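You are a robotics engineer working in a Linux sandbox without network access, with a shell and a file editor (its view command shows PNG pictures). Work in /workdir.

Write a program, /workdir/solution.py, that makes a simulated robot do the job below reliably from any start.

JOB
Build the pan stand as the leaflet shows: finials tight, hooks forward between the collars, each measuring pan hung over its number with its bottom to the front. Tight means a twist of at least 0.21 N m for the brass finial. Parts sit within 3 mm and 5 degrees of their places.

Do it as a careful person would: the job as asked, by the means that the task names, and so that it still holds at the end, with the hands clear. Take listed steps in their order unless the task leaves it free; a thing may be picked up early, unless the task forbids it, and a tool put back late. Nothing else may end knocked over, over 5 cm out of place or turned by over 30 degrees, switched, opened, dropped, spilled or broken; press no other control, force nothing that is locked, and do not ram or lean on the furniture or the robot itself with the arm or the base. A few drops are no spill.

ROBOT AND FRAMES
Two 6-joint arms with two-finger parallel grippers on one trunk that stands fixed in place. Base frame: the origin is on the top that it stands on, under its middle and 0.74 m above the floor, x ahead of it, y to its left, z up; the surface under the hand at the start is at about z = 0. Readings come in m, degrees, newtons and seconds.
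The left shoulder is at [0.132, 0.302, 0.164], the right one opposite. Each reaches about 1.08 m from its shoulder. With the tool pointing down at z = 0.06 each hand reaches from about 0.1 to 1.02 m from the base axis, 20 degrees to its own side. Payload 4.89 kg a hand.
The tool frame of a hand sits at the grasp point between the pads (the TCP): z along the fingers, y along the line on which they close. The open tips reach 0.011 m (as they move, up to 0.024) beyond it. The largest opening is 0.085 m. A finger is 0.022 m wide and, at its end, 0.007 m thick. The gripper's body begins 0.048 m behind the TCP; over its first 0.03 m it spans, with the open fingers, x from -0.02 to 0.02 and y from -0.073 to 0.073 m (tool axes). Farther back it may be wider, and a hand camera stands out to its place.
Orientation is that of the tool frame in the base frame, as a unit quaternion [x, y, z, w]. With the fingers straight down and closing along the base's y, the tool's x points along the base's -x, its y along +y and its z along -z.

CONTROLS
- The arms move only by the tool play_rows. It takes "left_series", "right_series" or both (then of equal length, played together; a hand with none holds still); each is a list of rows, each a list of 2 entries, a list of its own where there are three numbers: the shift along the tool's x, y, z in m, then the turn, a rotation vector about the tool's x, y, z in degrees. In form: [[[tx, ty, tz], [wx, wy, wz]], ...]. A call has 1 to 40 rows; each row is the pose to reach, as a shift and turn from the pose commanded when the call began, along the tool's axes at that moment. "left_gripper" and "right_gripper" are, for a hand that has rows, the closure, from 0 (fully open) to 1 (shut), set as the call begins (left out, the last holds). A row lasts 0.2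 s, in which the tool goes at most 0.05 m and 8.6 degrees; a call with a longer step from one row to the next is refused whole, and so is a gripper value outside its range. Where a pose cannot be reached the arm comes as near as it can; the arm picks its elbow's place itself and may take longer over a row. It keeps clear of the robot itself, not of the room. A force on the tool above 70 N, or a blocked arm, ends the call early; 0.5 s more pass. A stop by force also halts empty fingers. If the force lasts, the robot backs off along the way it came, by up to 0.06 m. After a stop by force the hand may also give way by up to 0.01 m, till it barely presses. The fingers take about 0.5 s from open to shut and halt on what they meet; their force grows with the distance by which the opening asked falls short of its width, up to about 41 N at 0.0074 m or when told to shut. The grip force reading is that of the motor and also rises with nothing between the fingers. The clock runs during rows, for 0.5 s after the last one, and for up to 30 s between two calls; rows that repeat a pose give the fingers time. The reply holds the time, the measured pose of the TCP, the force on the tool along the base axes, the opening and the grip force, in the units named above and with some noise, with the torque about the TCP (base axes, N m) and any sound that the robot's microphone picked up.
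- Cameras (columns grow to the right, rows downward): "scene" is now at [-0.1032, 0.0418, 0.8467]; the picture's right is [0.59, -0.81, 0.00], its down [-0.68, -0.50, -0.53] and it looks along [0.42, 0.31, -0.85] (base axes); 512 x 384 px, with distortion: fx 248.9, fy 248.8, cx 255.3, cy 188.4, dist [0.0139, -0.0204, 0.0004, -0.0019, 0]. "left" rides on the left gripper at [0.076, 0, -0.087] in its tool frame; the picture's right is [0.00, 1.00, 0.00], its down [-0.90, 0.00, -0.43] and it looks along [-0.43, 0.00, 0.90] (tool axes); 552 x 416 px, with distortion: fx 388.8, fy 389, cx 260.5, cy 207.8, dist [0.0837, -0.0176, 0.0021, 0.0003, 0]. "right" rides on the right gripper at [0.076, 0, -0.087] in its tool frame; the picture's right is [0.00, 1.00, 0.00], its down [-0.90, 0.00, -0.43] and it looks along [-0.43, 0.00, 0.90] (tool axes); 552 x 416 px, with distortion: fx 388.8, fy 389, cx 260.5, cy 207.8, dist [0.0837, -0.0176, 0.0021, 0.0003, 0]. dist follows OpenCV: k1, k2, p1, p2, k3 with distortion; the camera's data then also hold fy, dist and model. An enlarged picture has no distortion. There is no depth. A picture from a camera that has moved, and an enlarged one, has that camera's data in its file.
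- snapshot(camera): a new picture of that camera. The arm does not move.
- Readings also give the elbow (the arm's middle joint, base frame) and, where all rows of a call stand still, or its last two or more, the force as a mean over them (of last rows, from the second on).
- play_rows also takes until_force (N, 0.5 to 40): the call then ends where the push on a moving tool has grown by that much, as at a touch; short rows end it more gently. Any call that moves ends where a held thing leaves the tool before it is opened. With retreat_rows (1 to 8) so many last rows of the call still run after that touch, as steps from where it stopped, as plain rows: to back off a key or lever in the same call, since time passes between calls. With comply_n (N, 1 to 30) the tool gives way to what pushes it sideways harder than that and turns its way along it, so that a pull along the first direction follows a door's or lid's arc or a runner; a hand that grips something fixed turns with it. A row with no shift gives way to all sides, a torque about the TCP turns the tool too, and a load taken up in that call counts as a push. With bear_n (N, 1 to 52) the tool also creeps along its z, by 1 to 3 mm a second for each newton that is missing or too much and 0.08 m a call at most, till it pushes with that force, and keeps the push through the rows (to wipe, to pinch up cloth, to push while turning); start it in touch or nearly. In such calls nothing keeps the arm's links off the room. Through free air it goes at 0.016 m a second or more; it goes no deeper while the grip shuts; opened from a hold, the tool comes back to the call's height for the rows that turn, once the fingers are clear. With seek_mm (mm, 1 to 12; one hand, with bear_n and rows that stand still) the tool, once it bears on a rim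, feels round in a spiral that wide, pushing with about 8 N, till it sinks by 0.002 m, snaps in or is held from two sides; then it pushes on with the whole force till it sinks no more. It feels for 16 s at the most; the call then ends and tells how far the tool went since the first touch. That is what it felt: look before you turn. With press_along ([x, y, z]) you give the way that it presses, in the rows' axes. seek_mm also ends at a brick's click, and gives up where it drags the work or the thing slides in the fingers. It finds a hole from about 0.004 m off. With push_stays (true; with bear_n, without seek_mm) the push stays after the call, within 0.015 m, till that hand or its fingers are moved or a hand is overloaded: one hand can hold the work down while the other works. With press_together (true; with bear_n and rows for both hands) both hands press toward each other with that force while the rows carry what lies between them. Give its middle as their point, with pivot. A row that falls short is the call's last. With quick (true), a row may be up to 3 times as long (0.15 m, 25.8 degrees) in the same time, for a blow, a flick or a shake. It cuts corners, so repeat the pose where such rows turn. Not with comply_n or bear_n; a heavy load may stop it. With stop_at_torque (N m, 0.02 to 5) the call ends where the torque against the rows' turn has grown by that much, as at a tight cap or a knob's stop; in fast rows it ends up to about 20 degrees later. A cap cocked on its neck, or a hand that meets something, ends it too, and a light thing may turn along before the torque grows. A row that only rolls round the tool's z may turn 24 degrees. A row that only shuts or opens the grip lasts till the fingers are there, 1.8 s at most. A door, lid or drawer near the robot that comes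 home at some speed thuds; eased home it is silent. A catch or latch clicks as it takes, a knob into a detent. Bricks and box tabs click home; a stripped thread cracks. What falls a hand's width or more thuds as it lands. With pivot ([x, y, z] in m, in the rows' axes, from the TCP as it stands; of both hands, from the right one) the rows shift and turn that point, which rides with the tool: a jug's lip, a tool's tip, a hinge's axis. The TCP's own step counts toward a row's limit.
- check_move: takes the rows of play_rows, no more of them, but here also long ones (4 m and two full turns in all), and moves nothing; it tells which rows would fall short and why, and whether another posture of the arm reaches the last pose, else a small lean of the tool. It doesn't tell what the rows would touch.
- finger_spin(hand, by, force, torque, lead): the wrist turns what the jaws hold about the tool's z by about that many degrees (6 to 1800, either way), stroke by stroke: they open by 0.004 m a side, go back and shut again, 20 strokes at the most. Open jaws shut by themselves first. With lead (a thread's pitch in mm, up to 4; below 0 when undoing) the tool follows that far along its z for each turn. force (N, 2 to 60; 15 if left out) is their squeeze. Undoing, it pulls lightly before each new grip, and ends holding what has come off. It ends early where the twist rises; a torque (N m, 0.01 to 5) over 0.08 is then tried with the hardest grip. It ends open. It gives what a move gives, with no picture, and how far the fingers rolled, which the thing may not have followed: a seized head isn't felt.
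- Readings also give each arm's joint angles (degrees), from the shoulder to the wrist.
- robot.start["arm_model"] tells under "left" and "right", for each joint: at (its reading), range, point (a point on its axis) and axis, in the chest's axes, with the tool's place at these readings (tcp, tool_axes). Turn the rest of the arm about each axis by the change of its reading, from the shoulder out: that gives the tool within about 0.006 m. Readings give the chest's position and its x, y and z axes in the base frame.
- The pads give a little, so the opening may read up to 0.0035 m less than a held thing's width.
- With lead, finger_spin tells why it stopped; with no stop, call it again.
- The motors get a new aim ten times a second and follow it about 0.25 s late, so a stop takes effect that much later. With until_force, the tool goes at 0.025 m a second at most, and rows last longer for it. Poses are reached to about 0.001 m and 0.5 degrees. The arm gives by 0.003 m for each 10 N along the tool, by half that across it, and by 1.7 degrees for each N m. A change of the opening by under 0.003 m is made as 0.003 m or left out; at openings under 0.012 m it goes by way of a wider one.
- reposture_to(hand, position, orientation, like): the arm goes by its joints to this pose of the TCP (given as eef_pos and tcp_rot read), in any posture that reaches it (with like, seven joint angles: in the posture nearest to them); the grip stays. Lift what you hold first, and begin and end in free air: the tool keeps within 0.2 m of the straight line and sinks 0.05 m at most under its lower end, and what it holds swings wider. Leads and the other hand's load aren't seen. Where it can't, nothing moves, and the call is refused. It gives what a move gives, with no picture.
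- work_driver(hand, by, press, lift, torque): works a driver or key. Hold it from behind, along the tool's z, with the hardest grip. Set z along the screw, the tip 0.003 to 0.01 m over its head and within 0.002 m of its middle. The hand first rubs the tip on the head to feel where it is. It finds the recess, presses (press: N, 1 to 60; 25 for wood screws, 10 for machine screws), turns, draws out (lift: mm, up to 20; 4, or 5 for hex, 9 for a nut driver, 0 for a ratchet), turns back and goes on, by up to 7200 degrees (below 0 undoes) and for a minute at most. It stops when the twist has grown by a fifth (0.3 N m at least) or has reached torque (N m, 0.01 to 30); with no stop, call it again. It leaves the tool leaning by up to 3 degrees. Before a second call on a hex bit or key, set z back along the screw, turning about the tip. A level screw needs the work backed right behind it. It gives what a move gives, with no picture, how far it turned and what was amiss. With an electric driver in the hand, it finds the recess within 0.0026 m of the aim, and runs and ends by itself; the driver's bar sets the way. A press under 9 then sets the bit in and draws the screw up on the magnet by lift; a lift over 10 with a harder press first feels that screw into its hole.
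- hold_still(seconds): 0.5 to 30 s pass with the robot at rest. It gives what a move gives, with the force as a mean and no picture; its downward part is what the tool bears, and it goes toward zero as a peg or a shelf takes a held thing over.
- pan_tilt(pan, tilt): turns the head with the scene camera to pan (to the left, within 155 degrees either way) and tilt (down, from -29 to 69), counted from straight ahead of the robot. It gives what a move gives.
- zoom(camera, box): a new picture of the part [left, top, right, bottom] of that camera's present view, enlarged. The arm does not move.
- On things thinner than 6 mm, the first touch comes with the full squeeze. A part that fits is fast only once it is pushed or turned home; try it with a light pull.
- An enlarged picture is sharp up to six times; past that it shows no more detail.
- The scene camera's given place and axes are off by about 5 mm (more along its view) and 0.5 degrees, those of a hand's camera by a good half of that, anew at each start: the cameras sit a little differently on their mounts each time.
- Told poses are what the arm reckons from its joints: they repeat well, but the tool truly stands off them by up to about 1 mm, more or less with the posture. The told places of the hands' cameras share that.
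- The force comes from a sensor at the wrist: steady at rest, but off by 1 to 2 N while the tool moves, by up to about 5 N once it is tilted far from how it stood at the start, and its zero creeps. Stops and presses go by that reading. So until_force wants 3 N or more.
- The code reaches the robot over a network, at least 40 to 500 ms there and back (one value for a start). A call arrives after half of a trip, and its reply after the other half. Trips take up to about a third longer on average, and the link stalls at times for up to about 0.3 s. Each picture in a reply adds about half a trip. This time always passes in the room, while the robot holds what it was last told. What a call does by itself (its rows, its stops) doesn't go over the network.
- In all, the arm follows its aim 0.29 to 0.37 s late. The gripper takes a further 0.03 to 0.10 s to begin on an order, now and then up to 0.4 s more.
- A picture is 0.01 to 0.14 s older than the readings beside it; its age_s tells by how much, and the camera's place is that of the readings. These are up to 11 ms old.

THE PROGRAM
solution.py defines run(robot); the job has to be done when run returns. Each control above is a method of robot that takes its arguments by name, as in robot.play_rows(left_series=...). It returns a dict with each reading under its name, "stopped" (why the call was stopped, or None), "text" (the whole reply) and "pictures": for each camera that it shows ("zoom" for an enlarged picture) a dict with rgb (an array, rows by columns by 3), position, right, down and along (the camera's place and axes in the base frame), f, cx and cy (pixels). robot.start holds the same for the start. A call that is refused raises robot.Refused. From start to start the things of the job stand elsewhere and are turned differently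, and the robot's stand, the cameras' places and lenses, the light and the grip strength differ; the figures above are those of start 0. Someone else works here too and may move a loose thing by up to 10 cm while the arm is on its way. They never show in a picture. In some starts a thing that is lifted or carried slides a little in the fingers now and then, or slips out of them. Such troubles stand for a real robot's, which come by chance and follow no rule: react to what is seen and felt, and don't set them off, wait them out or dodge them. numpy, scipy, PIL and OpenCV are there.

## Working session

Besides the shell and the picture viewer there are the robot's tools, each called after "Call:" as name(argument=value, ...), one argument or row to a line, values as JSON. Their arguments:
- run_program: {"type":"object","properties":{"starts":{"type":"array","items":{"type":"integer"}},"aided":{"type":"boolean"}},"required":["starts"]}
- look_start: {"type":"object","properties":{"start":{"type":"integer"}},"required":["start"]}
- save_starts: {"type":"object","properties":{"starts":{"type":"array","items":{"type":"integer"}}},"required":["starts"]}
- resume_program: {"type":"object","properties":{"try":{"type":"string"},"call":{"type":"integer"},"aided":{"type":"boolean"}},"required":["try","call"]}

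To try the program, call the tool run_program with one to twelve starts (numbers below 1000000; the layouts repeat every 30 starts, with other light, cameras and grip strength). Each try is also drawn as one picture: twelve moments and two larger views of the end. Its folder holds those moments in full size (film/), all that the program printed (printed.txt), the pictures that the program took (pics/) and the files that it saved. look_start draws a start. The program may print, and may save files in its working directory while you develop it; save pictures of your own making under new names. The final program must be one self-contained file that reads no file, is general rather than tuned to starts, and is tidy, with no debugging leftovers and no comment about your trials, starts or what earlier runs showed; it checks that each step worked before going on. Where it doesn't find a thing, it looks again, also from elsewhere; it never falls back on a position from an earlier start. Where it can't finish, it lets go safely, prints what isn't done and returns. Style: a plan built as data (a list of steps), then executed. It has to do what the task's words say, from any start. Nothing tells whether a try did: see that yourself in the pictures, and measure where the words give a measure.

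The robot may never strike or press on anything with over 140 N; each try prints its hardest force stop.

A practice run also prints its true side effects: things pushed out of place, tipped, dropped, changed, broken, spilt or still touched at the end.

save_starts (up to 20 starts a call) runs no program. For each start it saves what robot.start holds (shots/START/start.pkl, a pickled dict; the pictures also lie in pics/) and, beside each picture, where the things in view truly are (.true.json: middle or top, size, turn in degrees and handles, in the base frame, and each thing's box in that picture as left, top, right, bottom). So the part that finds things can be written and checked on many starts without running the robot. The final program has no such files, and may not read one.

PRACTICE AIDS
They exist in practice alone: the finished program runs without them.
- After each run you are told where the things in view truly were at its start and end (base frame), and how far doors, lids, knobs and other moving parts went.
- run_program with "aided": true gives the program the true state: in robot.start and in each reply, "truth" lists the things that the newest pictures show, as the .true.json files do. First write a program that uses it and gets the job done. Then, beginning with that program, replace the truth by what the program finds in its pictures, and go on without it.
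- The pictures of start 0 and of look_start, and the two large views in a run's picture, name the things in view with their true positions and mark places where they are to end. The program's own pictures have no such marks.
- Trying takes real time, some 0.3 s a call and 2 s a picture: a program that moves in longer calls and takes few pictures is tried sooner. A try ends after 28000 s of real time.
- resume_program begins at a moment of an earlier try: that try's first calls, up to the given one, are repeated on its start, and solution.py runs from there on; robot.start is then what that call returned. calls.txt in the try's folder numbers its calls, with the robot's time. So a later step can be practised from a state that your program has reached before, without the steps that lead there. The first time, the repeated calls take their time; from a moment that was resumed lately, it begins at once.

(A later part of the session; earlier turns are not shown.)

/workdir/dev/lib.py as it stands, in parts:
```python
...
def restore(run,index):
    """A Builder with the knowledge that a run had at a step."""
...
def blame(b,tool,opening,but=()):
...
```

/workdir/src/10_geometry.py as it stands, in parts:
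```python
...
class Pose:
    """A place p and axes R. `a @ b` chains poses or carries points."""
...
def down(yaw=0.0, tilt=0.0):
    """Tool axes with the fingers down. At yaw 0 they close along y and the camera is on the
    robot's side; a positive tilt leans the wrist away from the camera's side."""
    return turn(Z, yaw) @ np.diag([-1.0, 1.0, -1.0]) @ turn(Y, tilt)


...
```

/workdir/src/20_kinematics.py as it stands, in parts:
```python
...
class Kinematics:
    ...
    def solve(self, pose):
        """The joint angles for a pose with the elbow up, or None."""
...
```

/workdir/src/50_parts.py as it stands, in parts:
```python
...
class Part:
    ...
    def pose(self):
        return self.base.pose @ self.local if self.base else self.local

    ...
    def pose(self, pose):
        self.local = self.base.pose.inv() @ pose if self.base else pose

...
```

```bash
cd /workdir; cat src/70_handling.py
```

```text
# ---------------------------------------------------------------- taking and carrying

HOVER = 0.06
FORK = 0.008


def backed(tool, by):
    return tool @ Pose(-by * Z)


def leaning(part, place, grip, most):
    """A part's pose at a place, leant by up to some degrees so that the tool that holds it stands more upright."""
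    z = (place @ grip.inv()).R[:, 2]
    pose = place.turned(unit(np.cross(z, -Z) + 1e-9), min(most, angle(z, -Z)), place @ part.middle)
    return pose.shifted(((place @ part.skin)[:, 2].min() - (pose @ part.skin)[:, 2].min()) * Z)


class Handler(Finder):
    """Takes parts up, carries them and lets them go."""

    def choose(self, part, grips, goals=(), but=(), pose=None):
        """Of some grips (the tool's pose in a part's frame, the opening), the first with ample room
        to take the part where it is (or at a pose) and to bring it to its goals."""
        rooms, pose = [], pose or part.pose
        for grip, opening in grips:
            tool = pose @ grip
            room = min(self.room(tool, opening, [part]), self.room(backed(tool, HOVER), opening), 0.016)
            if room > 0:
                room = min([room] + [self.room(goal @ grip, opening, [part, *but]) for goal in goals])
            if room == 0.016 and self.hand.route(backed(tool, HOVER), opening):
                return grip, opening
            rooms.append(room * (room < 0.016))
        for k in np.argsort(-np.array(rooms), kind='stable')[:6]:
            grip, opening = grips[k]
            if rooms[k] > 0.008 and self.hand.route(backed(pose @ grip, HOVER), opening):
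                return grip, opening
        return None

    def close_in(self, tool, near=0.0012):
        """Moves the open fingers the last stretch to a pose. If they meet something, no pose near it is tried again."""
        hand = self.hand
        hand.line(backed(tool, 0.025), 0.05, until_force=8)
        hand.line(tool, 0.03, until_force=6)
        if hand.pose.gap(tool)[0] < 0.003:
            return True
        self.blocked.append((tool, near))
        hand.line(backed(tool, HOVER))
        return False

    def reach(self, part, grips, goals=(), but=(), slack=None):
        """Brings the open fingers round a part, looking on the way whether it is still there."""
        hand = self.hand
        for _ in range(7):
            if part.pose is None:
                self.locate(part)
            choice = self.choose(part, grips(), goals, but)
            if choice is None:
                self.rearrange(part, lambda pose: self.choose(part, grips(), goals, but, pose))
                continue
            grip, opening = choice
            hand.go(backed(part.pose @ grip, HOVER), opening=opening)
            part.origin, part.likely, views = part.pose, [part.pose, *goals[:1]], [self.look()]
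            if not self.refit(part, views, slack):
                if part.lies:
                    part.lose()
                    raise Trouble('the %s is not where it was' % part.name)
                self.search(part)
            elif part.pose.gap(part.origin)[0] < 0.008:
                hand.line(backed(part.pose @ grip, 0.03))
                views.append(self.look())
                if not (self.refit(part, views[1:], slack) and self.refit(part, views, slack)):
                    hand.line(backed(hand.aim, HOVER))
                elif self.close_in(part.pose @ grip):
                    return choice
        raise Trouble('the fingers did not get round the %s' % part.name)

    def take(self, part, grips, width, goals=(), but=(), lift=0.05, slack=None):
        """Takes a part and lifts it; afterwards self.grip is its pose in the hand."""
        hand = self.hand
        if self.held is part:
            return
        for _ in range(3):
            grip, opening = self.reach(part, grips, goals, but, slack)
            if -0.0035 < hand.grip(0) - width < 0.002:
                self.hold(part, grip.inv())
                part.origin = part.pose
                hand.line(hand.aim.shifted(lift * Z), 0.04)
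                return
            hand.grip(opening)
            hand.line(backed(hand.aim, HOVER))
        raise Trouble('the %s would not be gripped' % part.name)

    def pinches(self, part):
        """Ways to pinch a part as it lies. Each has a cost, the pose of the finger tips, that pose once the pads
        have turned the part square to them, and the width."""
        skews = [turn(axis, degrees) for axis, degrees in ((X, 0), (Z, 24), (Z, -24), (X, 22), (X, -22))]
        for skew, ends, side, tilt in itertools.product(skews, part.pinches, (1, -1), range(-55, 67, 11)):
            a, b = part.pose @ ends
            y, width = side * unit(b - a), np.linalg.norm(b - a)
            z = unit(y * y[2] - Z + 1e-9)
            square = Pose((a + b) / 2, np.array([np.cross(y, z), y, z]).T @ turn(Y, tilt))
            approach = square @ Pose(R=skew)
            if abs(approach.R[2, 1]) < 0.62 and self.room(backed(approach, 0.05), width + 0.012, [part]) > 0.008:
                yield 25 * (skew is not skews[0]) + 0.3 * abs(tilt) + 30 * abs(y[2]), approach, square, width

    def clear_opening(self, part, tool, width, shift, margin):
        """An opening with which the fingers, shifted along their closing line, get round a part with a margin; or None."""
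        def gap(opening, tool):
            bulk = np.vstack([finger_balls(opening), self.hand.kin.palm])
            return leeway(part.solids(), tool @ bulk[:, :3], bulk[:, 3])

        shifted = tool @ Pose(shift * Y)
        if gap(width, tool) < -0.003 or self.room(shifted, width, [part]) < 0.008:
            return None
        for opening in (min(width + more, FULL_OPENING) for more in (0.016, 0.01, 0.006)):
            if gap(opening, shifted) > 0.0008 + margin / 3 \
                    and all(self.room(backed(shifted, by), opening, [part]) > 0.008 + 2.5 * margin for by in (0, 0.015, HOVER)):
                return opening
        return None

    def places(self, part):
        """Where a part may be set down: for each way to lie, the most useful first, some poses and the lean it allows."""
        board, obstacles = self.parts['hook board'].pose, self.obstacles([part])
        points = [board @ [0.09, y, 0] for y in (-0.04, 0.03)]
        points += [[self.wall + x, board.p[1] - y, 0] for y in (0.19, 0.24) for x in (0.69, 0.62)]
        if part.rivals:
            points = [self.parts['pan board'].pose @ [x, y, 0] for x in (0.06, 0) for y in (0, -0.05, 0.05)] + points

        def spread(R):
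            for yaw, point in itertools.product((0, -30, 30, -60, 60, -90, 90, 180), points):
                pose = flat(point, yaw) @ Pose(R=R) @ Pose(-part.middle)
                skin = pose @ part.skin
                floor = self.floor(np.vstack([skin + 0.012 * way for way in (X, -X, Y, -Y)]))
                pose = pose.shifted((floor.max() - skin[:, 2].min()) * Z)
                gap = leeway(obstacles, skin * [1, 1, 0] + 0.03 * Z)
                far, degrees = pose.gap(part.pose)
                if np.ptp(floor) == 0 and skin[:, 0].max() < self.wall + 0.79 and gap > 0.015 and (far > 0.02 or degrees > 40):
                    yield pose

        if part is self.rail:
            roll = Pose(R=turn(Y, -90 * (part.pose.R[2, 0] > 0.7)))
            yield [self.parts['rail board'].pose @ flat([0, 0, 0.025], yaw) @ roll for yaw in (0, 180)], 0
            return
        if part.shape is HOOK:
            bar = [board @ flat([0, y, 0.075], yaw) for yaw in (0, 180) for y in (-0.024, -0.072, 0.024, 0.072)]
            yield [pose for pose in bar if all(other.pose.gap(pose)[0] > 0.022 for other in self.loose(part))], 0
        for R, lean in part.lies + [(part.pose.R, 25)]:
            yield list(spread(R)), lean

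    def plan_move(self, part, ready):
        """A pinch, its opening, the way up, the pose to let go at and, if the part is then ready, its pose then."""
        hand, pinches, ready = self.hand, list(self.pinches(part)), functools.lru_cache(None)(ready)
        offsets = [(0, 0), (0.003, 0), (-0.003, 0), (0, 0.003), (0, -0.003)]

        @functools.lru_cache(None)
        def opening_at(approach, width, aside, shift, depth, margin):
            return self.clear_opening(part, approach @ Pose([aside, 0, depth - finger_tip(width)]), width, shift, margin)

        def holds(place, lean, margin):
            """The pinches with room to take the part and, as far as the floor goes, to set it down."""
            def strain(pinch):
                tilt = angle(place.R @ part.pose.R.T @ pinch[2].R[:, 2], -Z) - lean
                return pinch[0] + 0.3 * max(tilt, 0) + max(tilt - 50, 0)

            for _, approach, square, width in sorted(pinches, key=strain):
                if any(approach.gap(tool)[1] < 18 for tool in trapped):
                    continue
                bulk = np.vstack([finger_balls(width), hand.kin.palm + [0, 0, 0, 0.01]])
                for depth, (aside, shift) in itertools.product((0.008, 0.005, 0.0025, 0), offsets):
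                    tip = Pose([aside, 0, depth - finger_tip(width)])
                    grip = (square @ tip).inv() @ part.pose
                    there = leaning(part, place, grip, lean) @ grip.inv()
                    if ((there @ bulk[:, :3])[:, 2] - bulk[:, 3]).min() > self.floor(place.p) - 0.002 \
                            and opening_at(approach, width, aside, shift, depth, margin):
                        yield approach @ tip.shifted(shift * Y), grip, width, opening_at(approach, width, aside, shift, depth, margin)
                        break

        def carries(tool, grip, width, opening, pose):
            """The pose to lift the part to, if there is a way to the pinch and from it to a pose."""
            load = np.vstack([solid.bulk() for solid in part.solids(grip)])
            if not hand.route(backed(tool, HOVER), opening):
                return None
            self.held = part
            lifts = (tool.shifted(0.035 * Z), backed(tool, 0.04).shifted(0.012 * Z), tool.shifted([0.04, 0, 0.012]))
            lift = next((lift for lift in lifts if self.room(lift, width) > 0.009
                         and hand.route(pose.shifted(0.035 * Z) @ grip.inv(), width, lift, load)), None)
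            self.held = None
            return lift

        for rank, (places, most) in enumerate(self.places(part)):
            trapped = []
            for margin, lean in itertools.product((0.002, 0.0004), sorted({0, most / 2, most})) if places else ():
                for tool, grip, width, opening in itertools.islice(holds(places[0], lean, margin), 8):
                    for place in places:
                        pose = leaning(part, place, grip, lean)
                        goal = pose.shifted(0.003 * Z) @ grip.inv()
                        if all(self.room(over, opening, [part]) > 0.01 for over in (goal, goal.shifted(0.035 * Z), backed(goal, 0.04))) \
                                and (rank or ready(place)):
                            lift = carries(tool, grip, width, opening, pose)
                            if lift:
                                return tool, grip, width, opening, lift, pose, None if rank else place
                            trapped.append(tool)
                            break
        return None

    def openness(self, part, pose):
        """A figure for how easily a part could be taken at a pose: the gap round it, and the ways to it that have room."""
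        centre = pose @ part.pinches[0].mean(0)
        floor, leans = self.floor(centre), [np.eye(3)] + [turn(turn(Z, side) @ Y, 33) for side in range(0, 360, 45)]
        tools = [backed(Pose([*centre[:2], floor + 0.025], lean @ down(yaw)), 0.022) for lean in leans for yaw in range(0, 360, 90)]
        gap = leeway(self.obstacles([part]), pose @ part.skin * [1, 1, 0] + (floor + 0.011) * Z)
        return 300 * max(gap, 0) + 2 * np.sqrt(sum(self.room(tool, 0.04, [part]) > 0.01 for tool in tools))

    def strokes(self, part, heading, far):
        """Strokes with the finger tips that slide a part toward a heading as far as there is room, or as is asked."""
        centre, way, fingers = part.pose @ part.pinches[0].mean(0), turn(Z, heading) @ X, finger_balls(FORK)
        leans = [np.eye(3)] + [turn(turn(Z, side) @ Y, lean) for lean in (20, 35, 50, 62) for side in range(0, 360, 30)]

        def roomy(tool):
            return self.room(tool, FORK, [part]) > 0.011

        for yaw, lean in itertools.product((0, 180, 90, -90), leans):
            tool = Pose(R=lean @ down(heading + yaw))
            tips = np.array(sorted(tool @ fingers[:, :3], key=lambda tip: tip[2])[:6])
            tool = tool.shifted([*(centre - tips.mean(0))[:2], self.floor(centre) + 0.0065 - tips[0, 2]])
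            for back in np.arange(0.008, 0.06, 0.003):
                descent = [backed(tool.shifted(-back * way), by) for by in (0, 0.015, 0.03, HOVER)]
                if leeway(part.solids(), [pose @ fingers[:, :3] for pose in descent], fingers[:, 3]) > 0.002:
                    stops = (descent[0].shifted(gone * way) for gone in np.arange(0.013, far + 0.004, 0.01))
                    stops = list(itertools.takewhile(roomy, stops))[1:] if all(map(roomy, descent)) else []
                    yield from [(descent[0], stop) for stop in stops[-3:] if roomy(backed(stop, HOVER))][-1:]
                    break

    def plan_sweep(self, part):
        """The two ends of a stroke that brings a part to, or at least toward, a place with more room; or None."""
        centre, obstacles, skin = part.pose @ part.pinches[0].mean(0), self.obstacles([part]), part.pose @ part.skin
        floor, goals = self.floor(centre), []
        skin[:, 2] = np.maximum(skin[:, 2], floor + 0.005)
        tight = min(leeway(obstacles, skin), 0) - 0.002

        def passable(shift):
            return self.floor(centre + shift) == floor and 0.1 < (centre + shift)[0] < self.wall + 0.75 \
                and leeway(obstacles, skin + shift) > tight

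        for heading in range(0, 360, 15):
            shifts = list(itertools.takewhile(passable, np.outer(np.arange(1, 21) / 100, turn(Z, heading) @ X)))[1::2]
            ends = [(self.openness(part, part.pose.shifted(shift)), np.linalg.norm(shift)) for shift in shifts]
            goals += sorted((merit - 12 * far, heading, far) for merit, far in ends)[-1:]
        best, plan = self.openness(part, part.pose) + 0.3, None
        for merit, heading, far in sorted(goals, reverse=True):
            for start, end in self.strokes(part, heading, far) if merit > best else ():
                worth = merit - 25 * (far + 0.003 - start.gap(end)[0])
                if worth > best + 0.01 and self.hand.route(backed(start, HOVER), FORK):
                    best, plan = worth, (start, end)
        return plan

    def gone(self, part):
        """Whether a part that ought to be in plain view is not there."""
        view = self.look()
        view.screens += self.obstacles([part])
        pose = fit([view], part.shape, part.pose, (1.5, 1.5, 1, 2, 2, 2), frame=Pose(part.pose @ part.middle))
        return len(agreement(view, part.shape, pose)) > 40 and support([view], part.shape, pose) < 0.2

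    def approach(self, part, tool, opening):
        """Brings the fingers to a pose by a part that lies anyhow, and tells whether that worked."""
        hand = self.hand
        hand.go(backed(tool, HOVER), opening=opening, within=0.03)
        if hand.pose.gap(backed(tool, HOVER))[0] > 0.002:
            self.blocked.append((tool, 0.012))
        elif hand.name == 'left' and self.gone(part):
            self.blocked.append((tool, 0.0012))
        else:
            return self.close_in(tool, 0.006)
        return False

    def move(self, part, tool, grip, width, opening, lift, pose, place):
        """Carries out a planned move, and returns the pose to look for the part at unless it is known."""
        hand = self.hand
        print('   move', hand.name, part.name, part.pose, 'tool', tool, 'to', pose, 'tool', pose @ grip.inv(), width, place)
        part.origin, part.likely = part.pose, [part.pose, pose]
        if not self.approach(part, tool, opening):
            return part.pose
        if hand.grip(0) < 0.5 * width:
            self.blocked.append((tool, 0.006))
            self.let_go(opening)
            return part.pose
        self.hold(part, grip)
        hand.line(tool.shifted(0.008 * Z), 0.04)
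        hand.line(lift, 0.04)
        hand.go(pose.shifted(0.035 * Z) @ grip.inv(), 0.12)
        self.set_down(pose)
        self.let_go(opening)
        part.pose = place or pose
        return None if place else pose

    def sweep(self, part, start, end):
        """Carries out a planned stroke, and returns the pose to look for the part at."""
        hand = self.hand
        print('   sweep', hand.name, part.name, part.pose, 'tool', start, 'by', end.p - start.p)
        part.origin, part.likely = part.pose, [part.pose]
        if self.approach(part, start, FORK):
            hand.line(end, 0.025, until_force=10)
            print('   swept', hand.pose.p - start.p, hand.force, hand.torque)
            part.pose = part.pose.shifted(hand.pose.p - start.p)
            hand.line(hand.aim.shifted(0.003 * unit(start.p - end.p)))
            self.let_go(FORK)
            self.blocked.append((start, 0.006))
        return part.pose

    def plan_rescue(self, part, ready):
        """What the hand at work can do to get a part out of where it lies: a move, else a stroke, else None."""
        for planner, action in ((lambda: self.plan_move(part, ready), self.move), (lambda: self.plan_sweep(part), self.sweep)):
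            plan = planner()
            if plan:
                return lambda: action(part, *plan)
        return None

    def fetch(self, part):
        """Lets the other hand bring a part into the open."""
        self.change_hands()
        try:
            rescue = self.plan_rescue(part, lambda pose: False)
            if rescue is None:
                part.origin, part.likely = part.pose, [part.pose]
                part.lose()
                raise Trouble('there is no room to take the %s' % part.name)
            return rescue()
        finally:
            if self.hand.load is not None:
                self.put_back()
            self.change_hands()

    def rearrange(self, part, ready):
        """Picks a part up any way and sets it down in the open, turned as far as one move can toward how it is needed."""
        rescue = self.plan_rescue(part, ready)
        hint = rescue() if rescue else self.fetch(part)
        if hint is not None:
            self.locate(part, hint)

    def drag(self, part, grips, width, goal):
        """Slides a part over the table toward a pose and looks where it has got to."""
        hand = self.hand
        _, opening = self.reach(part, lambda: grips)
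        if abs(hand.grip(0) - width) < 0.004:
            self.held, self.grip = part, hand.aim.inv() @ part.pose
            self.put(goal(), 0.04)
        self.let_go(opening)
        part.pose = part.pose.levelled()
        view = self.look_at(part.pose.p, 0.38)
        if not (view and self.refit(part, [view])):
            self.search(part)

    def hold(self, part, grip):
        self.held, self.grip, self.blocked = part, grip, []
        part.rest(None, part.pose)
        self.hand.load = np.vstack([solid.bulk() for solid in part.solids(grip)])

    def forget(self):
        """Notes that the held part has fallen."""
        self.held.lose()
        self.held = self.grip = self.hand.load = None
        self.hand.grip(FULL_OPENING)

    def bring(self, pose):
        """Carries the held part to a pose over the stand, staying low over the table for as long as it can.
        A hook, which topples backward if it falls, is kept well in front."""
        hand, tool = self.hand, pose @ self.grip.inv()
        fronts = sorted((0.1, 0.115, 0.13, 0.148), reverse=self.held.shape is HOOK)
        if tool.gap(hand.aim)[0] < 0.12 or self.held.shape is POST:
            fronts = []
        for x, y, R in itertools.product(fronts, (0, 0.06 * np.sign(hand.aim.p[1] - tool.p[1])), (hand.aim.R, tool.R)):
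            low = Pose([self.foot.pose.p[0] + x, tool.p[1] + y, hand.aim.p[2]], R)
            legs = self.room(low, hand.opening) > ROOM and hand.route(low)
            if legs and max(stop.p[2] for stop in hand.kin.poses([leg[1] for leg in legs])) < low.p[2] + 0.07 \
                    and hand.route(tool, start=low):
                hand.go(low, 0.12)
                break
        hand.go(tool, 0.12)

    def put(self, pose, speed=0.03, **options):
        """Moves the held part straight to a pose."""
        return self.hand.line(pose @ self.grip.inv(), speed, **options)

    def lower(self, pose, force=8):
        """Lowers the held part till it bears on something, and returns how far above a pose that is."""
        self.put(pose.shifted(-(0.003 + 0.0003 * force) * Z), 0.02, until_force=force)
        return (self.hand.pose @ self.grip).p[2] - pose.p[2]

    def set_down(self, pose):
        """Lowers the held part to a pose, by a way on which the long leg of a hook finds the front of a bar."""
        forward = turn(Z, pose.yaw) @ X
        for aside in (0, 0.0015, -0.0015, 0.003, -0.003):
            for x, z in ((0.0015, 0.03), (0.0015, 0.0185), (0, 0.0175)):
                self.put(pose.shifted((aside + x) * forward + z * Z), 0.02, until_force=6)
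            short = self.lower(pose.shifted(aside * forward), 8)
            print('   short', short, self.hand.force)
            if short < 0.008 or self.held.shape is not HOOK or pose.p[2] < 0.07:
                return
            self.hand.line(self.hand.aim.shifted((0.03 - short) * Z), 0.03)
        raise Trouble('the %s does not go over the bar' % self.held.name)

    def put_back(self):
        """Sets the held part down where it was taken from or, with no way there, right under the hand."""
        hand, part = self.hand, self.held
        over = part.origin.shifted(0.04 * Z) @ self.grip.inv()
        if hand.route(over):
            hand.go(over, 0.12)
        here = hand.pose @ self.grip
        self.lower(here.shifted((part.origin.p[2] - here.p[2]) * Z), 5)
        self.let_go(min(hand.opening + 0.014, FULL_OPENING))
        if part.pose.gap(part.origin)[0] > 0.005:
            part.lose()

    def let_go(self, opening, back=HOVER):
        hand = self.hand
        if self.held:
            self.held.pose = hand.pose @ self.grip
        self.held = self.grip = hand.load = None
        hand.grip(opening)
        ways = [backed(hand.aim, share * back) for share in (1, 0.85, 0.7, 0.55)]
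        hand.line(next((way for way in ways if self.room(way, opening) > ROOM), ways[-1]), 0.06)

    def inspect(self, stops, slack=None, detail=None, sags=(0.004, 0.009)):
        """Carries the held part to two poses and returns pictures of what lies beyond it.

        With slack (as for fit, with z along the line of sight and y along the closing line) it also measures how
        the part sits between the pads; its edges are those that stay put from one pose to the other."""
        hand, part, seen = self.hand, self.held, []
        for move, stop in zip((self.bring, self.put), stops):
            move(stop)
            seen.append([self.look()] + ([] if detail is None else [self.look(hand.pose @ self.grip @ detail)]))
        if slack:
            views, held = seen[1], hand.pose @ self.grip
            for view, twin in zip(views, seen[0]):
                view.twin = twin
            starts = [held.shifted(-sag * Z) for sag in (0, *sags)]
            if part.shape is POST and hand.opening < 0.012:
                # It has slid down and dangles by its stud, which the pads' corners pinch from behind: it cannot swing forward.
                turns, studs = itertools.product((0, -6, 6), (0, 8), (0, -20, 20)), hand.pose @ [[-0.007, 0, 0.014], [-0.012, 0, 0.027]]
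                starts = [Pose(stud, held.R @ turn(by, 1)) @ Pose(-0.215 * Z) for by in turns for stud in studs]
                slack = (3, 1, 4, 2, 4, 3)
            poses = [fit(views, part.shape, start, slack, frame=hand.pose @ Pose(0.018 * Z, turn(Y, -36))) for start in starts]
            pose = max(poses, key=lambda pose: part.score(views, pose) + 0.06 * (pose is poses[0]) - (pose.p[0] > held.p[0] + 0.015))
            if part.score(views, pose) < 0.36:
                raise Trouble('the %s is not in the fingers as it should be' % part.name)
            self.hold(part, hand.pose.inv() @ pose)
        views = seen[0] + seen[1]
        for view in views:
            view.twin, view.screens = None, view.screens + part.solids(view.tool @ self.grip)
        return views
```

```bash
cd /workdir; cat src/65_finding.py; cat dev/lib.py; cat dev/r7.py
```

```text
# ---------------------------------------------------------------- finding what has fallen or been moved

def tumble(part, views, point):
    """Poses, any way up and near a point, at which a part's edges lie on those in some pictures."""
    cell, poses = 0.001 if part.size < 0.04 else 0.002, []
    yaws, sights = np.arange(0, 360, np.degrees(3.4 * cell / part.size)), part.sights()
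    for view in views[:2]:
        frame = Pose(point, onto(Z, view.pose.p - point))
        scanner = Scanner([view], frame, 0.018 + 0.25 * part.size, part.size, cell)
        found = [scanner.scan(part.shape, yaws, 1, Pose(R=onto(way, Z)) @ Pose(-part.middle))[0] for way in sights]
        guesses = []
        for _, guess in sorted(found, key=lambda pair: -pair[0]):
            if len(guesses) < 14 and all(guess.gap(other)[1] > 20 for other in guesses):
                guesses.append(guess)
        poses += [fit(views, part.shape, guess, (2, 2, 9, 7, 7, 0.12 / part.size), spreads=(1, 0.3, 0),
                      frame=Pose(guess @ part.middle, frame.R)) for guess in guesses]
    poses = sorted((part.unshifted(views, pose) for pose in poses), key=lambda pose: -part.score(views, pose))
    return [fit(views, part.shape, pose, (2, 2, 2, 4, 4, 4), spreads=(0.6, 0.3, 0, 0), frame=Pose(pose @ part.middle))
            for pose in poses[:7]]


class Finder(Bench):

    def loose(self, but=None):
        """The parts of the stand, bar the foot, whose places are known."""
        return [part for part in self.parts.values() if part.lies and part.pose is not None and part is not but]

    def look_round(self):
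        """Takes pictures of the whole table, to tell later what has changed on it."""
        first, last = (self.parts[name].pose.p[1] for name in ('hook board', 'pan board'))
        points = np.linspace([self.wall + 0.63, last, 0], [self.wall + 0.63, first - 0.1, 0], 6)
        self.hand.grip(FULL_OPENING)
        views = [self.look_from(camera_over(point, distance, lean) for lean in (9 + 11 * (k % 2), 28, 0) for distance in (0.42, 0.37))
                 for k, point in enumerate(points)]
        self.before = [view for view in views if view]

    def review(self, views):
        """Notes which of the things on the table have been knocked aside."""
        for part in self.parts.values():
            if part.pose is not None and part.base is None and part.cell > 0.001 and angle(part.pose.R[:, 2], Z) < 5:
                old = part.pose
                if self.refit(part, views) or self.spot(part, views, old.p, 0.08 if part.lies else 0.04):
                    part.pose = part.pose if np.dot(old.gap(part.pose), [1, 0.001]) > 0.003 else old

    def changes(self, part):
        """Takes those pictures anew; returns them and the places where something of a part's size has turned up,
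        each with whether that is plain to see."""
        xs, ys = np.arange(0.12, self.wall + 0.82, 0.003), np.arange(-0.3, 1.15, 0.003)
        grid = np.stack(np.meshgrid(xs, ys, [0], indexing='ij'), -1)[:, :, 0]
        grid[..., 2] = self.floor(grid) + 0.013
        self.hand.grip(FULL_OPENING)
        pairs = [(old, view) for old in self.before for view in [self.look_from([old.tool])] if view]
        views, news, seen = [view for _, view in pairs], np.zeros(grid.shape[:2]), np.zeros(grid.shape[:2])
        bodies = [other.pose @ other.skin for other in self.loose(part)]
        self.review(views)
        bodies += [other.pose @ other.skin for other in self.loose(part)]
        for old, view in pairs:
            fingers = [screen.edges(view.pose.p, 0.02)[:, :3] for screen in view.screens]
            pixels, bare = view.project(grid), view.bare(bodies + fingers)
            news += view.inside(pixels) * view.sample(cv2.blur(view.news(old) * bare, (3, 3)), pixels)
            seen += view.inside(pixels) * view.sample(bare, pixels)
        news, places = news / (seen + 0.5), []
        for _ in range(4):
            place = grid[np.unravel_index(cv2.GaussianBlur(news, (0, 0), min(part.size, 0.06) / 0.006).argmax(), news.shape)]
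            for _ in range(6):
                near = np.linalg.norm(grid - place, axis=2) < 1.15 * part.size + 0.005
                place = np.average(grid[near], 0, news[near] + 1e-9)
            print('   change', place, round(news[near].sum(), 1))
            if news[near].sum() > 5:
                places.append((place, news[near].sum() > 18))
            news[near] = 0
        return views, places

    def study(self, part, point):
        """The score and the pose of a part near a point, any way up or in a likely pose, from pictures from three sides."""
        near, views = max(0.19, 2.3 * part.size), []
        screens = [solid for other in self.loose(part) for solid in other.solids()] + self.parts['hook board'].solids()[1:]
        leans = [(0, 0)] + list(itertools.product((30, 15, 45), (-70, 70, 0, -35, 35, -120, 120)))
        tools = [camera_over(point, distance, *lean, roll) for distance in sorted({near, max(near, 0.3), 0.41})
                 for lean in leans for roll in (0, 60, -60)]
        tools.sort(key=lambda tool: any(screen.hides(point[None], tool @ CAMERA.p)[0] for screen in screens))
        self.hand.grip(FULL_OPENING)
        for _ in range(3):
            view = self.look_from((tool for tool in tools if all(angle(tool @ CAMERA.p - point, view.pose.p - point) > 24 for view in views)),
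                                  point + 0.4 * near * np.array([X, Y, -X, -Y]))
            if view:
                view.screens += screens
                views.append(view)

        def merit(pose, likely):
            gap = leeway(self.obstacles([part]), pose @ part.skin)
            taken = any(np.linalg.norm(pose @ part.middle - other.pose @ other.middle) < 0.012 for other in self.loose(part))
            odd = 0.15 * (gap > 0.005) + 0.3 * (gap < -0.004)
            shown = 1 - np.mean([np.any([screen.hides(pose @ part.skin, view.pose.p) for screen in screens], 0) for view in views])
            return part.score(views, pose) * min(shown / 0.55, 1) + (0.05 if likely else -odd) - taken, pose

        if len(views) < 2:
            return 0, None
        seeds = [pose for pose in part.likely if np.linalg.norm(pose @ part.middle - point) < 0.05]
        fits = [merit(fit(views, part.shape, pose, (4, 6, 3, 4, 6, 4), frame=Pose(pose @ part.middle)), True) for pose in seeds]
        for rise, enough in ((0, 0.55), (0.025, 0.4)):
            if not any(score > enough for score, _ in fits):
                fits += [merit(pose, False) for pose in tumble(part, views, point + rise * Z)]
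        return max(fits, key=lambda pair: pair[0])

    def accept(self, part, pose):
        """Notes a pose, with the part's x upward or else forward if it is alike all round, and trued if it lies flat."""
        middle, R = pose @ part.middle, max(pose.R @ part.likes, key=lambda R: R[:, 0] @ [0.2, 0, 1])
        if part.size < 0.1 and angle(R[:, 2], Z) < 4:
            R = onto(R[:, 2], Z) @ R
        part.rest(None, Pose(middle - R @ part.middle, R))

    def locate(self, part, hint=None):
        """Finds a part again: near a hinted pose, where the table has changed, where it was or was to go, or round about."""
        def places():
            if hint is not None:
                part.likely.insert(0, hint)
                yield hint @ part.middle, True
            views[:], changed = self.changes(part)
            yield from changed
            yield from ((pose @ part.middle, False) for pose in part.likely if pose is not hint)
            if part.origin is not None and part.cell > 0.001 and self.spot(part, views, part.origin.p, 0.16):
                yield part.pose @ part.middle, False

        best, views = (0, None), []
        part.lose()
        for place, plain in places():
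            part.lose()
            score, pose = self.study(part, place)
            if score > max(best[0], 0.33 if plain else 0.43):
                best = score, pose
            if best[0] > 0.43:
                break
        if best[1] is None:
            raise Trouble('the %s is not to be found' % part.name)
        self.accept(part, best[1])
        self.before = views or self.before
import sys,pickle,glob,time,os
sys.path.insert(0,'/workdir/dev')
from mont import mont
for f in sorted(glob.glob('/workdir/src/[0-9]*.py')): exec(compile(open(f).read(),f,'exec'))
np.set_printoptions(precision=3,suppress=True,linewidth=200)
def pic(r): return list(r['pictures'].values())[0]
def overlay(view,items,scale=1,crop=None):
    im=cv2.resize(view.rgb,None,fx=scale,fy=scale,interpolation=cv2.INTER_CUBIC).copy()
    allp=[]
    for shape,pose in items:
        pts,px,n,_=view.edges(shape,pose)
        if not len(px): continue
        w=agreement(view,shape,pose)[:,1]**2
        allp.append(px)
        for p,ww in zip(px,w):
            q=np.round((p+0.5)*scale-0.5).astype(int)
            cv2.rectangle(im,tuple(q-(scale>1)*0),tuple(q+1),(0,255,255) if ww>0.15 else (255,0,255),-1)
    if crop and allp:
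        c=(np.vstack(allp).min(0)+np.vstack(allp).max(0))/2*scale
        w,h=crop; x=int(np.clip(c[0]-w/2,0,max(im.shape[1]-w,0)));y=int(np.clip(c[1]-h/2,0,max(im.shape[0]-h,0)))
        im=im[y:y+h,x:x+w]
    return im
def matches(view, shape, pose, blur):
    rows, pixels, normals,_ = view.edges(shape, pose)
    if not len(rows):
        return rows, pixels, normals, np.zeros(0)
    offsets, clear = view.steps(pixels, normals, 2.5 * blur)
    weight = clear ** 2 * np.exp(-0.5 * (offsets / blur) ** 2)
    best = np.arange(len(rows)), weight.argmax(1)
    return rows, pixels + offsets[best][:, None] * normals, normals, weight[best]
def dimfit(groups,par,free,blurs=(5,3,2,1.5,1,1,1),prior=3.0):
    """groups: list of (views, maker(par)->(shape,pose)); par: dict; free: names. Fits by re-matching edges."""
    par=dict(par);p0=dict(par)
    for blur in blurs:
        rows=[];res=[];W=[]
        for views,maker in groups:
            shape,pose=maker(par)
            for v in views:
                eye=pose.inv()@v.pose.p
                def allpts(shape,pose,like=None):
                    eye=pose.inv()@v.pose.p
                    r=[s.edges(eye,step) for s in shape if s.drawn]
                    return r
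                pts,tgt,nrm,w=matches(v,shape,pose,blur);pts=pts[:,:3]
                if not len(pts): continue
                # attach each point to its solid, in normalised solid coordinates
                step=4*min(np.linalg.norm(s.pose.p-eye) for s in shape)/v.f[0]
                own=np.zeros(len(pts),int);bd=np.full(len(pts),9.)
                for k,s in enumerate(shape):
                    if not s.drawn: continue
                    e=s.edges(eye,step)[:,:3]
                    if not len(e): continue
                    d=np.linalg.norm(pts[:,None]-e[None],axis=2).min(1);own[d<bd]=k;bd=np.minimum(bd,d)
                loc=np.array([(shape[k].pose.inv()@p)/np.maximum(shape[k].half,1e-9) for k,p in zip(own,pts)])
                def miss(pp):
                    sh,po=maker(pp);P=np.zeros_like(pts)
                    for k in set(own): P[own==k]=sh[k].pose@(loc[own==k]*sh[k].half)
                    return ((v.project(po@P)-tgt)*nrm).sum(1)
                m=miss(par);J=np.stack([(miss({**par,n:par[n]+0.01})-m)/0.01 for n in free],1)
                rows.append(J);res.append(m);W.append(w)
        J=np.vstack(rows);m=np.concatenate(res);w=np.concatenate(W);st=np.zeros(len(free))
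        cur=np.array([par[n]-p0[n] for n in free])
        for _ in range(5):
            t=w/(1+((m+J@st)/(0.5*blur))**2)/(0.5*blur)**2*0.25
            Hm=(J.T*t)@J+np.eye(len(free))/prior**2
            st=-np.linalg.solve(Hm,(J.T*t)@m+cur/prior**2)
        for n,s in zip(free,st): par[n]+=s
    sd=np.sqrt(np.diag(np.linalg.inv(Hm)))
    return par,dict(zip(free,sd))
def show(par,sd): print('  '.join('%s=%.2f(%.2f)'%(n,par[n],sd[n]) for n in sd))
def load(path): return pickle.load(open('/workdir/runs/%s/log.pkl'%path,'rb'))
def truths(L,name):
    best=[]
    for r in L:
        t=[x for x in r.get('truth',[]) if x['name']==name]
        if len(t)>len(best): best=t
    return best
def toolof(r):
    h=r['hand'];return Pose(h['left_eef_pos'],Rotation.from_quat(h['left_tcp_rot']).as_matrix()),h['left_opening']
def mkview(r,mount=CAMERA):
    T,o=toolof(r);v=View(pic(r),T@mount,finger_screens(T,o));v.tool=T;return v
def unplain(L): return [Solid(k,Pose(p,R),h,d) for k,p,R,h,d in L]
def logview(e):
    rgb=cv2.imdecode(e['rgb'],1);R=e['pose'][1]
    v=View(dict(rgb=rgb,position=e['pose'][0],right=R[:,0],down=R[:,1],along=R[:,2],f=e['f'][0],fy=e['f'][1],cx=e['centre'][0],cy=e['centre'][1],dist=e['dist']))
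    v.pose=Pose(*e['pose']);v.tool=Pose(*e['tool']);v.screens=finger_screens(v.tool,e['opening']);return v
def rundir(s):
    return s if '_' in str(s) else sorted(os.path.basename(d) for d in glob.glob('/workdir/runs/*_start%s'%s))[-1]
PARKED={'right_eef_pos':[0.48,-0.45,0.33],'right_tcp_rot':[0,1,0,0],'right_joint angles':[-22.6,-12.6,0,103.6,91,90,-22.6],'right_opening':0.0853,'right_wrist_force':[0,0,0],'right_torque':[0,0,0]}
class Fake:
    Refused=RuntimeError
def restore(run,index):
    """A Builder with the knowledge that a run had at a step."""
    run=sorted(glob.glob('/workdir/runs/%s*'%run))[-1];S=pickle.load(open(run+'/states.pkl','rb'))[index]
    r=Fake();r.start={'left_torque':[0,0,0],**PARKED,**S['start'],**S['reply'],'pictures':{'left':S['lens']}};b=Builder(r)
    for k,v in S['poses'].items(): setattr(b,k,Pose(*v))
    for k,v in S['other'].items(): setattr(b,k,v)
    for k,v in S['parts'].items(): b.parts[k].pose=v and Pose(*v)
    for k,v in S['bases'].items():
        if v: b.parts[k].rest(b.parts[v],b.parts[v].pose.inv()@b.parts[k].pose)
    b.fixtures=unplain(S['fixtures']);b.hand.aim=Pose(*S['aim']);b.idle=b.other.solids();return b
def blame(b,tool,opening,but=()):
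    q=b.hand.kin.solve(tool)
    if q is None: return 'unreachable'
    out={'self':b.hand.kin.clearance(q,[])[0]}
    for k,s in enumerate(b.fixtures+b.idle): out['fix%d'%k]=b.hand.kin.clearance(q,[s])[0]
    f=finger_balls(opening)
    for n,p in b.parts.items():
        if p.pose is not None and p not in but:
            out[n]=b.hand.kin.clearance(q,p.solids())[0]
            out['f '+n]=0.008+4*min((s.distance(tool@f[:,:3])-f[:,3]).min() for s in p.solids())
    return ', '.join('%s %.0f'%(k,v*1000) for k,v in sorted(out.items(),key=lambda kv:kv[1])[:2] if v<0.03)
Solid.distance=lambda s,p:distances([s],p)[0]
_cl=Kinematics.clearance
Kinematics.clearance=lambda k,q,obs,*a,**kw:_cl(k,q,obs or [ball([9000,0,0],1)],*a,**kw)
from lib import *
b=restore('045_start191',3);h=b.hand;print(h.pose,b.wall,h.opening,h.q)
print('here',h.kin.clearance(h.q,b.obstacles(),finger_balls(h.opening)))
for y in (-0.16,0.16):
    place=b.foot.pose@[0.05,0.62*y,0];place[0]=max(place[0],b.wall+0.6)
    for z,yaw in [(0.25, -10), (0.25, 110), (0.15, 140), (0.15, 30), (0.15, -80), (0.25, -130)]:
        print(y,z,yaw,[(round(b.room(t,h.opening)*1000),round(b.finger_room(t,0.08)*1000),bool(h.route(t))) for t in (Pose(place+(z+up)*Z+out*X,down(yaw)) for up in (0,0.05) for out in (0,0.05))])
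try: print(blame(b,h.q))
except Exception as e: print(e)
```

```bash
cd /workdir; cat src/20_kinematics.py src/30_motion.py; cd dev; cat > r8.py <<'E'
from lib import *
b=restore('045_start191',3);h=b.hand;print(h.pose,b.wall,h.opening,b.foot.pose)
for y in (-0.16,0.16):
    place=b.foot.pose@[0.05,0.62*y,0];place[0]=max(place[0],b.wall+0.6)
    print(place)
    for out in (0,0.05,0.1,0.15):
        t=Pose(place+0.25*Z+out*X,down(-10));print(y,out,blame(b,t,0.085),np.round(h.kin.solve(t)))
E
python3 r8.py
```

```text
# ---------------------------------------------------------------- the arms' model

CAMERA = Pose([0.076, 0, -0.087], np.array([[0, 1, 0], [-0.9026, 0, -0.4305], [-0.4305, 0, 0.9026]]).T)
JOINTS = [0, 1, 3, 4, 5, 6]


class Kinematics:
    """Joint angles to poses and back, and the arm's bulk as a set of balls."""

    def __init__(self, start, name):
        model, chest = start['arm_model'][name], np.array(start['chest position'])
        self.mirror = np.array([1, 1 if name == 'left' else -1, 1])
        self.at = np.array(model['at'])[JOINTS]
        self.limits = np.array(model['range'])[JOINTS]
        self.points = np.array(model['point'])[JOINTS] + chest
        self.axes = unit(np.array(model['axis'])[JOINTS])
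        axes = Rotation.from_matrix(np.array(model['tool_axes']).T).as_matrix()
        self.tool = Pose(np.array(model['tcp']) + chest, axes)
        base, shoulder, elbow, wrist, knuckle, flange = self.points
        side = -self.mirror[1] * self.axes[1]
        self.offset = (knuckle - base) @ side
        upper, fore = (v - side * (v @ side) for v in (elbow - shoulder, wrist - elbow))
        self.upper, self.fore = np.linalg.norm(upper), np.linalg.norm(fore)
        self.link = abs((flange - knuckle) @ self.axes[4])
        self.hand = (self.tool.p - knuckle) @ axes[:, 2]
        centre = self.tool.p - self.hand * axes[:, 2]
        links = [(0, balls(base - 0.12 * Z, base + 0.02 * Z, 0.066)),
                 (1, balls(shoulder - 0.08 * side, shoulder + 0.018 * side, 0.064)),
                 (1, balls(shoulder, shoulder + upper, 0.05)),
                 (2, balls(elbow + 0.01 * side, elbow + 0.14 * side, 0.062)),
                 (2, balls(elbow, wrist, 0.044)),
                 (2, balls(wrist, wrist, 0.066)),
                 (3, balls(wrist - 0.028 * side, wrist + 0.128 * side, 0.047)),
                 (4, balls(knuckle - 0.25 * (centre - knuckle), centre, 0.046)),
                 (4, balls(centre - 0.02 * axes[:, 2], centre + 0.09 * axes[:, 2], 0.045))]
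        self.link_of = np.concatenate([np.full(len(b), k) for k, b in links])
        self.arm = np.vstack([b for _, b in links])
        self.palm = np.vstack([balls([0, 0, -0.14], [0, 0, -0.085], 0.04),
                               balls([0, -0.053, -0.066], [0, 0.053, -0.066], 0.022),
                               balls([0.04, 0, -0.13], [0.076, 0, -0.1], 0.014),
                               balls([0.081, -0.008, -0.098], [0.081, 0.008, -0.098], 0.026)])

    def frames(self, q):
        """For rows of joint angles, how each link is turned and shifted from the model's stance."""
        q = np.radians(np.atleast_2d(q) - self.at)
        R, t, out = np.tile(np.eye(3), (len(q), 1, 1)), np.zeros((len(q), 3)), []
        for k in range(6):
            r = Rotation.from_rotvec(q[:, k, None] * self.axes[k]).as_matrix()
            t = t + np.einsum('nij,nj->ni', R, self.points[k] - r @ self.points[k])
            R = R @ r
            out.append((R, t))
        return out

    def poses(self, q):
        return [Pose(t, R) @ self.tool for R, t in zip(*self.frames(q)[5])]

    def solve(self, pose):
        """The joint angles for a pose with the elbow up, or None."""
        x, y, z = np.outer(self.mirror, self.mirror) * pose.R.T
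        centre = self.mirror * (pose.p - self.points[0]) - self.hand * z
        far = np.hypot(*centre[:2])
        if far < self.offset + 0.03:
            return None
        heading = np.arctan2(centre[1], centre[0]) + np.arcsin(self.offset / far)
        out = np.array([np.cos(heading), np.sin(heading), 0])
        left = np.cross(Z, out)
        link = unit(np.cross(z, left))
        wrist = centre - self.link * link
        reach = np.hypot(wrist @ out, wrist[2])
        bend = (reach ** 2 - self.upper ** 2 - self.fore ** 2) / (2 * self.upper * self.fore)
        if abs(bend) > 0.97:
            return None
        elbow = np.arccos(bend)
        lift = np.arctan2(wrist @ out, wrist[2]) - np.arctan2(self.fore * np.sin(elbow), self.upper + self.fore * bend)
        q = np.degrees([-heading, lift, elbow, lift + elbow + np.arctan2(link[2], link @ out),
                        np.arccos(-z @ left), np.arctan2(-link @ y, -link @ x)])
        inside = np.all(q > self.limits[:, 0] + 4) and np.all(q < self.limits[:, 1] - 4)
        return q if inside and 15 < q[4] < 165 else None

    def bow(self, a, b):
        """By how much the joints have to deviate half way between two stances for the tool to keep to a straight line."""
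        first, middle, last = self.poses([a, (a + b) / 2, b])
        q = self.solve(Pose((first.p + last.p) / 2, middle.R))
        return np.zeros(6) if q is None or np.abs(q - (a + b) / 2).max() > 40 else q - (a + b) / 2

    def bulk(self, q, load=None):
        """For rows of joint angles, the centres of the balls of the arm and its load; their radii; their links."""
        hand = self.palm if load is None else np.vstack([self.palm, load])
        model = np.vstack([self.arm, np.c_[self.tool @ hand[:, :3], hand[:, 3]]])
        link_of = np.r_[self.link_of, np.full(len(hand), 5)]
        at = [np.einsum('nij,mj->nmi', R, model[link_of == k, :3]) + t[:, None] for k, (R, t) in enumerate(self.frames(q))]
        return np.concatenate(at, axis=1), model[:, 3], link_of

    def clearance(self, q, obstacles, load=None, grace=0.0):
        """The least room (m, up to 0.05) between the arm, with what it carries, and the obstacles or itself.
        The shoulder is given some grace."""
        at, radius, link_of = self.bulk(q, load)
        radius = radius - grace * (link_of == 1)
        room, middle = np.full(len(at), 0.05), at.mean(0)
        sweep = np.linalg.norm(at - middle, axis=-1).max(0) + radius + 0.05
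        near = (distances(obstacles, middle) < sweep) & (link_of > 0)
        for k in np.flatnonzero(near.any(1)):
            room = np.minimum(room, (distances([obstacles[k]], at[:, near[k]])[0] - radius[near[k]]).min(1))
        for a, b in ((link_of <= 1, link_of >= 3), (link_of == 2, link_of == 5)):
            apart = np.linalg.norm(at[:, a, None] - at[:, None, b], axis=-1) - radius[a, None] - radius[b]
            room = np.minimum(room, apart.min((1, 2)))
        return room


# ---------------------------------------------------------------- moving an arm

FULL_OPENING = 0.0853
ROOM = 0.012
GIVE = np.array([0.00015, 0.00015, 0.0003])


def finger_tip(opening):
    """How far the finger tips reach beyond the TCP at an opening."""
    return float(np.interp(opening, [0, 0.02, 0.04, 0.06, 0.075, FULL_OPENING],
                           [0.024, 0.0237, 0.022, 0.0186, 0.0147, 0.011]))


@functools.lru_cache(256)
def finger_balls(opening):
    y, tip, rods = opening / 2, finger_tip(opening), []
    for s in (-1, 1):
        rods += [balls([x, s * (y + 0.0036), tip - 0.004], [x, s * (y + 0.0036), tip - 0.024], 0.004) for x in (-0.0075, 0, 0.0075)]
        rods += [balls([x, s * (y + 0.007), tip - 0.028], [x, s * (y + 0.007), tip - 0.038], 0.007) for x in (-0.005, 0.005)]
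        for x in (-0.006, 0.006):
            joint = [x, s * (y + 0.0246), tip - 0.051]
            rods += [balls([x, s * (y + 0.009), tip - 0.04], joint, 0.008), balls(joint, [x, s * 0.058, -0.068], 0.008),
                     balls([2 * x, s * (y + 0.0066), tip - 0.0455], [2 * x, s * (y / 2 + 0.01), -0.055], 0.008)]
    return np.vstack(rods)


def eased(count):
    """Shares of a way, slow at both ends."""
    return (1 - np.cos(np.pi * np.arange(1, count + 1) / count)) / 2


def along(leg, shares):
    """Joint angles at shares of a leg, which is given by its two ends and its bow."""
    a, b, bow = leg
    return a + np.outer(shares, b - a) + np.outer(4 * shares * (1 - shares), bow)


class Hand:
    """One hand: readings, straight moves, and planned moves that keep off the obstacles."""

    def __init__(self, robot, name, home, obstacles):
        self.robot, self.name, self.home, self.obstacles = robot, name, home, obstacles
        self.kin = Kinematics(robot.start, name)
        self.load = None
        self.read(robot.start)
        self.aim = self.pose

    def read(self, reply):
        own = {key.split('_', 1)[1]: np.array(value) for key, value in reply.items() if key.startswith(self.name + '_')}
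        self.pose = Pose(own['eef_pos'], Rotation.from_quat(own['tcp_rot']).as_matrix())
        self.q, self.opening = own['joint angles'][JOINTS], float(own['opening'])
        self.force, self.torque = own['wrist_force'], own['torque']
        return reply

    def solids(self):
        """Some balls round the arm as it stands."""
        at, radius, _ = self.kin.bulk(self.q, [0, 0, -0.02, 0.07])
        return [ball(1000 * centre, 1000 * size + 4) for centre, size in zip(at[0], radius) if size > 0.025]

    def play(self, poses, opening=None, **options):
        """Plays poses as rows. Returns why it stopped early, or None."""
        if opening is not None:
            options[self.name + '_gripper'] = float(np.clip(1 - opening / FULL_OPENING, 0, 1))
        for k in range(0, len(poses), 40):
            way = [self.aim] + poses[k:k + 40]
            steps = [self.aim.inv() @ pose for pose in way[1:]]
            rows = [[s.p.tolist(), Rotation.from_matrix(s.R).as_rotvec(degrees=True).tolist()] for s in steps]
            reply = self.read(self.robot.play_rows(**{self.name + '_series': rows}, **options))
            self.aim = way[-1]
            if 'bear_n' in options:
                self.aim = self.pose @ Pose(-GIVE * (self.force @ self.pose.R))
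            elif 'out of reach' in reply['text']:
                self.aim = self.pose
            elif reply['stopped']:
                passed = [a.toward(b, s) for a, b in zip(way, way[1:]) for s in np.linspace(0, 1, 9)]
                self.aim = min(passed, key=lambda pose: np.dot(pose.gap(self.pose), [1, 0.001]))
                if self.aim.gap(self.pose)[0] > 0.003:
                    self.aim = self.pose
            if self.load is not None and (self.opening < 0.002 or 'left the tool' in reply['text']):
                self.load = None
                raise Slipped('what was held has slipped out of the fingers')
            if reply['stopped']:
                return reply['stopped']
        return None

    def line(self, goal, speed=0.1, **options):
        """Moves straight to a pose."""
        far, degrees = self.aim.gap(goal)
        count = int(np.ceil(np.pi / 2 * max(far / (0.2 * speed), degrees / 7, 0.6)))
        return self.play([self.aim.toward(goal, s) for s in eased(count)] + [goal], **options)

    def grip(self, opening):
        """Drives the fingers toward an opening and returns the opening that they reach."""
        self.play([self.aim] * 3, opening=opening)
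        return self.opening

    def route(self, goal, opening=None, start=None, load=None):
        """The legs of a way to a pose (from here or a start), or None if no way with room is found.
        A load is kept low and away from the table's edge, on straight legs if that can be done."""
        begin, end = self.q if start is None else self.kin.solve(start), self.kin.solve(goal)
        if begin is None or end is None:
            return None
        bulk = [rows for rows in (finger_balls(self.opening if opening is None else opening), self.load, load) if rows is not None]
        start, obstacles, laden, bulk = start or self.pose, self.obstacles(), len(bulk) > 1, np.vstack(bulk)
        # Swinging inward, the shoulder may pass closer than swinging out, so that it cannot get shut in.
        grace = 0.004 * (end[0] > begin[0])
        first, last = self.kin.clearance([begin, end], obstacles, bulk, grace)
        if last < 0.002:
            return None

        places, front = {}, max(start.p[0], goal.p[0])
        fronts = (0, front, front + 0.025, front + 0.06, 0.55) if laden else (0, 0.42, 0.48, 0.55)

        def variants(pose, q):
            out = {tuple(q): pose.p}
            for z, x in itertools.product((pose.p[2], pose.p[2] + 0.025 * laden, pose.p[2] + 0.06, 0.22, 0.3, 0.34), fronts):
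                place = np.array([max(x, pose.p[0]), pose.p[1], z])
                if pose.p[2] <= z <= 0.34 and all(np.abs(place - other).max() > 0.01 for other in out.values()):
                    other = self.kin.solve(Pose(place, pose.R))
                    if other is not None:
                        out[tuple(other)] = place
            places.update(out)
            return out

        def cost(way):
            if not laden:
                return np.linalg.norm(np.diff(way, axis=0)[:, :5], axis=1).sum()
            stops = np.array([places[q] for q in way])
            return np.linalg.norm(np.diff(stops, axis=0), axis=1) @ (1 + 5 * (stops[1:, 2] + stops[:-1, 2])) + 5 * stops[:, 0].max()

        @functools.lru_cache(None)
        def leg(a, b, straight):
            a, b = np.array(a), np.array(b)
            bow = self.kin.bow(a, b) * straight
            count = int(((np.abs(b - a) + 3 * np.abs(bow)) * [1, 1, 1, 0.6, 0.6, 0.5]).max() / 1.5) + 2
            q, need = along((a, b, bow), np.linspace(0, 1, count)), np.full(count, ROOM)
            for edge, room in ((begin, first), (end, last)):
                need = np.minimum(need, room - 0.001 + 0.0006 * np.abs(q - edge).max(1))
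            samples = (slice(count // 8, None, count // 4 + 1), slice(None))
            return all(np.all(self.kin.clearance(q[some], obstacles, bulk, grace) >= need[some]) for some in samples) and (a, b, bow)

        ways = [(tuple(begin), a, b, tuple(end)) for a, b in itertools.product(variants(start, begin), variants(goal, end))]
        for straight, way in itertools.product((True, False) if laden else [False], sorted(ways, key=cost)):
            if all(leg(way[k], way[k + 1], straight) for k in (0, 2, 1)):
                return [leg(a, b, straight) for a, b in zip(way, way[1:]) if a != b] or [leg(way[0], way[3], False)]
        return None

    def go(self, goal, speed=0.2, opening=None, within=0.004):
        """Moves to a pose by a way that keeps off all that is known."""
        legs = self.route(goal, opening)
        if legs is None:
            raise Trouble('no free way to %s' % goal)
        poses = []
        for leg in legs:
            stops = self.kin.poses(along(leg, np.linspace(0, 1, 13)))
            far, degrees = 12 * np.max([u.gap(v) for u, v in zip(stops, stops[1:])], axis=0)
            poses += self.kin.poses(along(leg, eased(int(np.ceil(np.pi / 2 * max(far / (0.2 * speed), degrees / 7.5, 1))))))
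        stopped = self.play(poses[:-1] + [goal, goal], opening)
        if stopped:
            raise Trouble(stopped)
        for _ in range(3):
            far, degrees = self.pose.gap(goal)
            if far < 0.0012 and degrees < 0.55:
                return
            self.aim = self.pose
            self.line(goal, 0.05)
        if self.pose.gap(goal)[0] > within:
            raise Trouble('the arm fell short of %s' % goal)

[517.  657.9 214.4] mm [-151.24  -48.17  134.7 ] deg -0.28599999999999987 0.0852 [255.5 572.3   0. ] mm [0.99 0.   0.  ] deg
[0.314 0.474 0.   ]
-0.16 0 post 1 -3, fix1 27 [-43. -39. 129.  90.  90. -53.]
-0.16 0.05 post 1 11 [-36. -30. 126.  96.  90. -46.]
-0.16 0.1 post 1 22 [-31. -21. 121. 100.  90. -41.]
-0.16 0.15  [-27. -13. 116. 103.  90. -37.]
[0.314 0.672 0.   ]
0.16 0 post 1 7 [-67. -21. 121. 100.  90. -77.]
0.16 0.05 post 1 -5 [-60. -15. 117. 102.  90. -70.]
0.16 0.1 post 1 -10 [-53.  -9. 113. 103.  90. -63.]
0.16 0.15 post 1 -9 [-48.  -3. 107. 104.  90. -58.]
```

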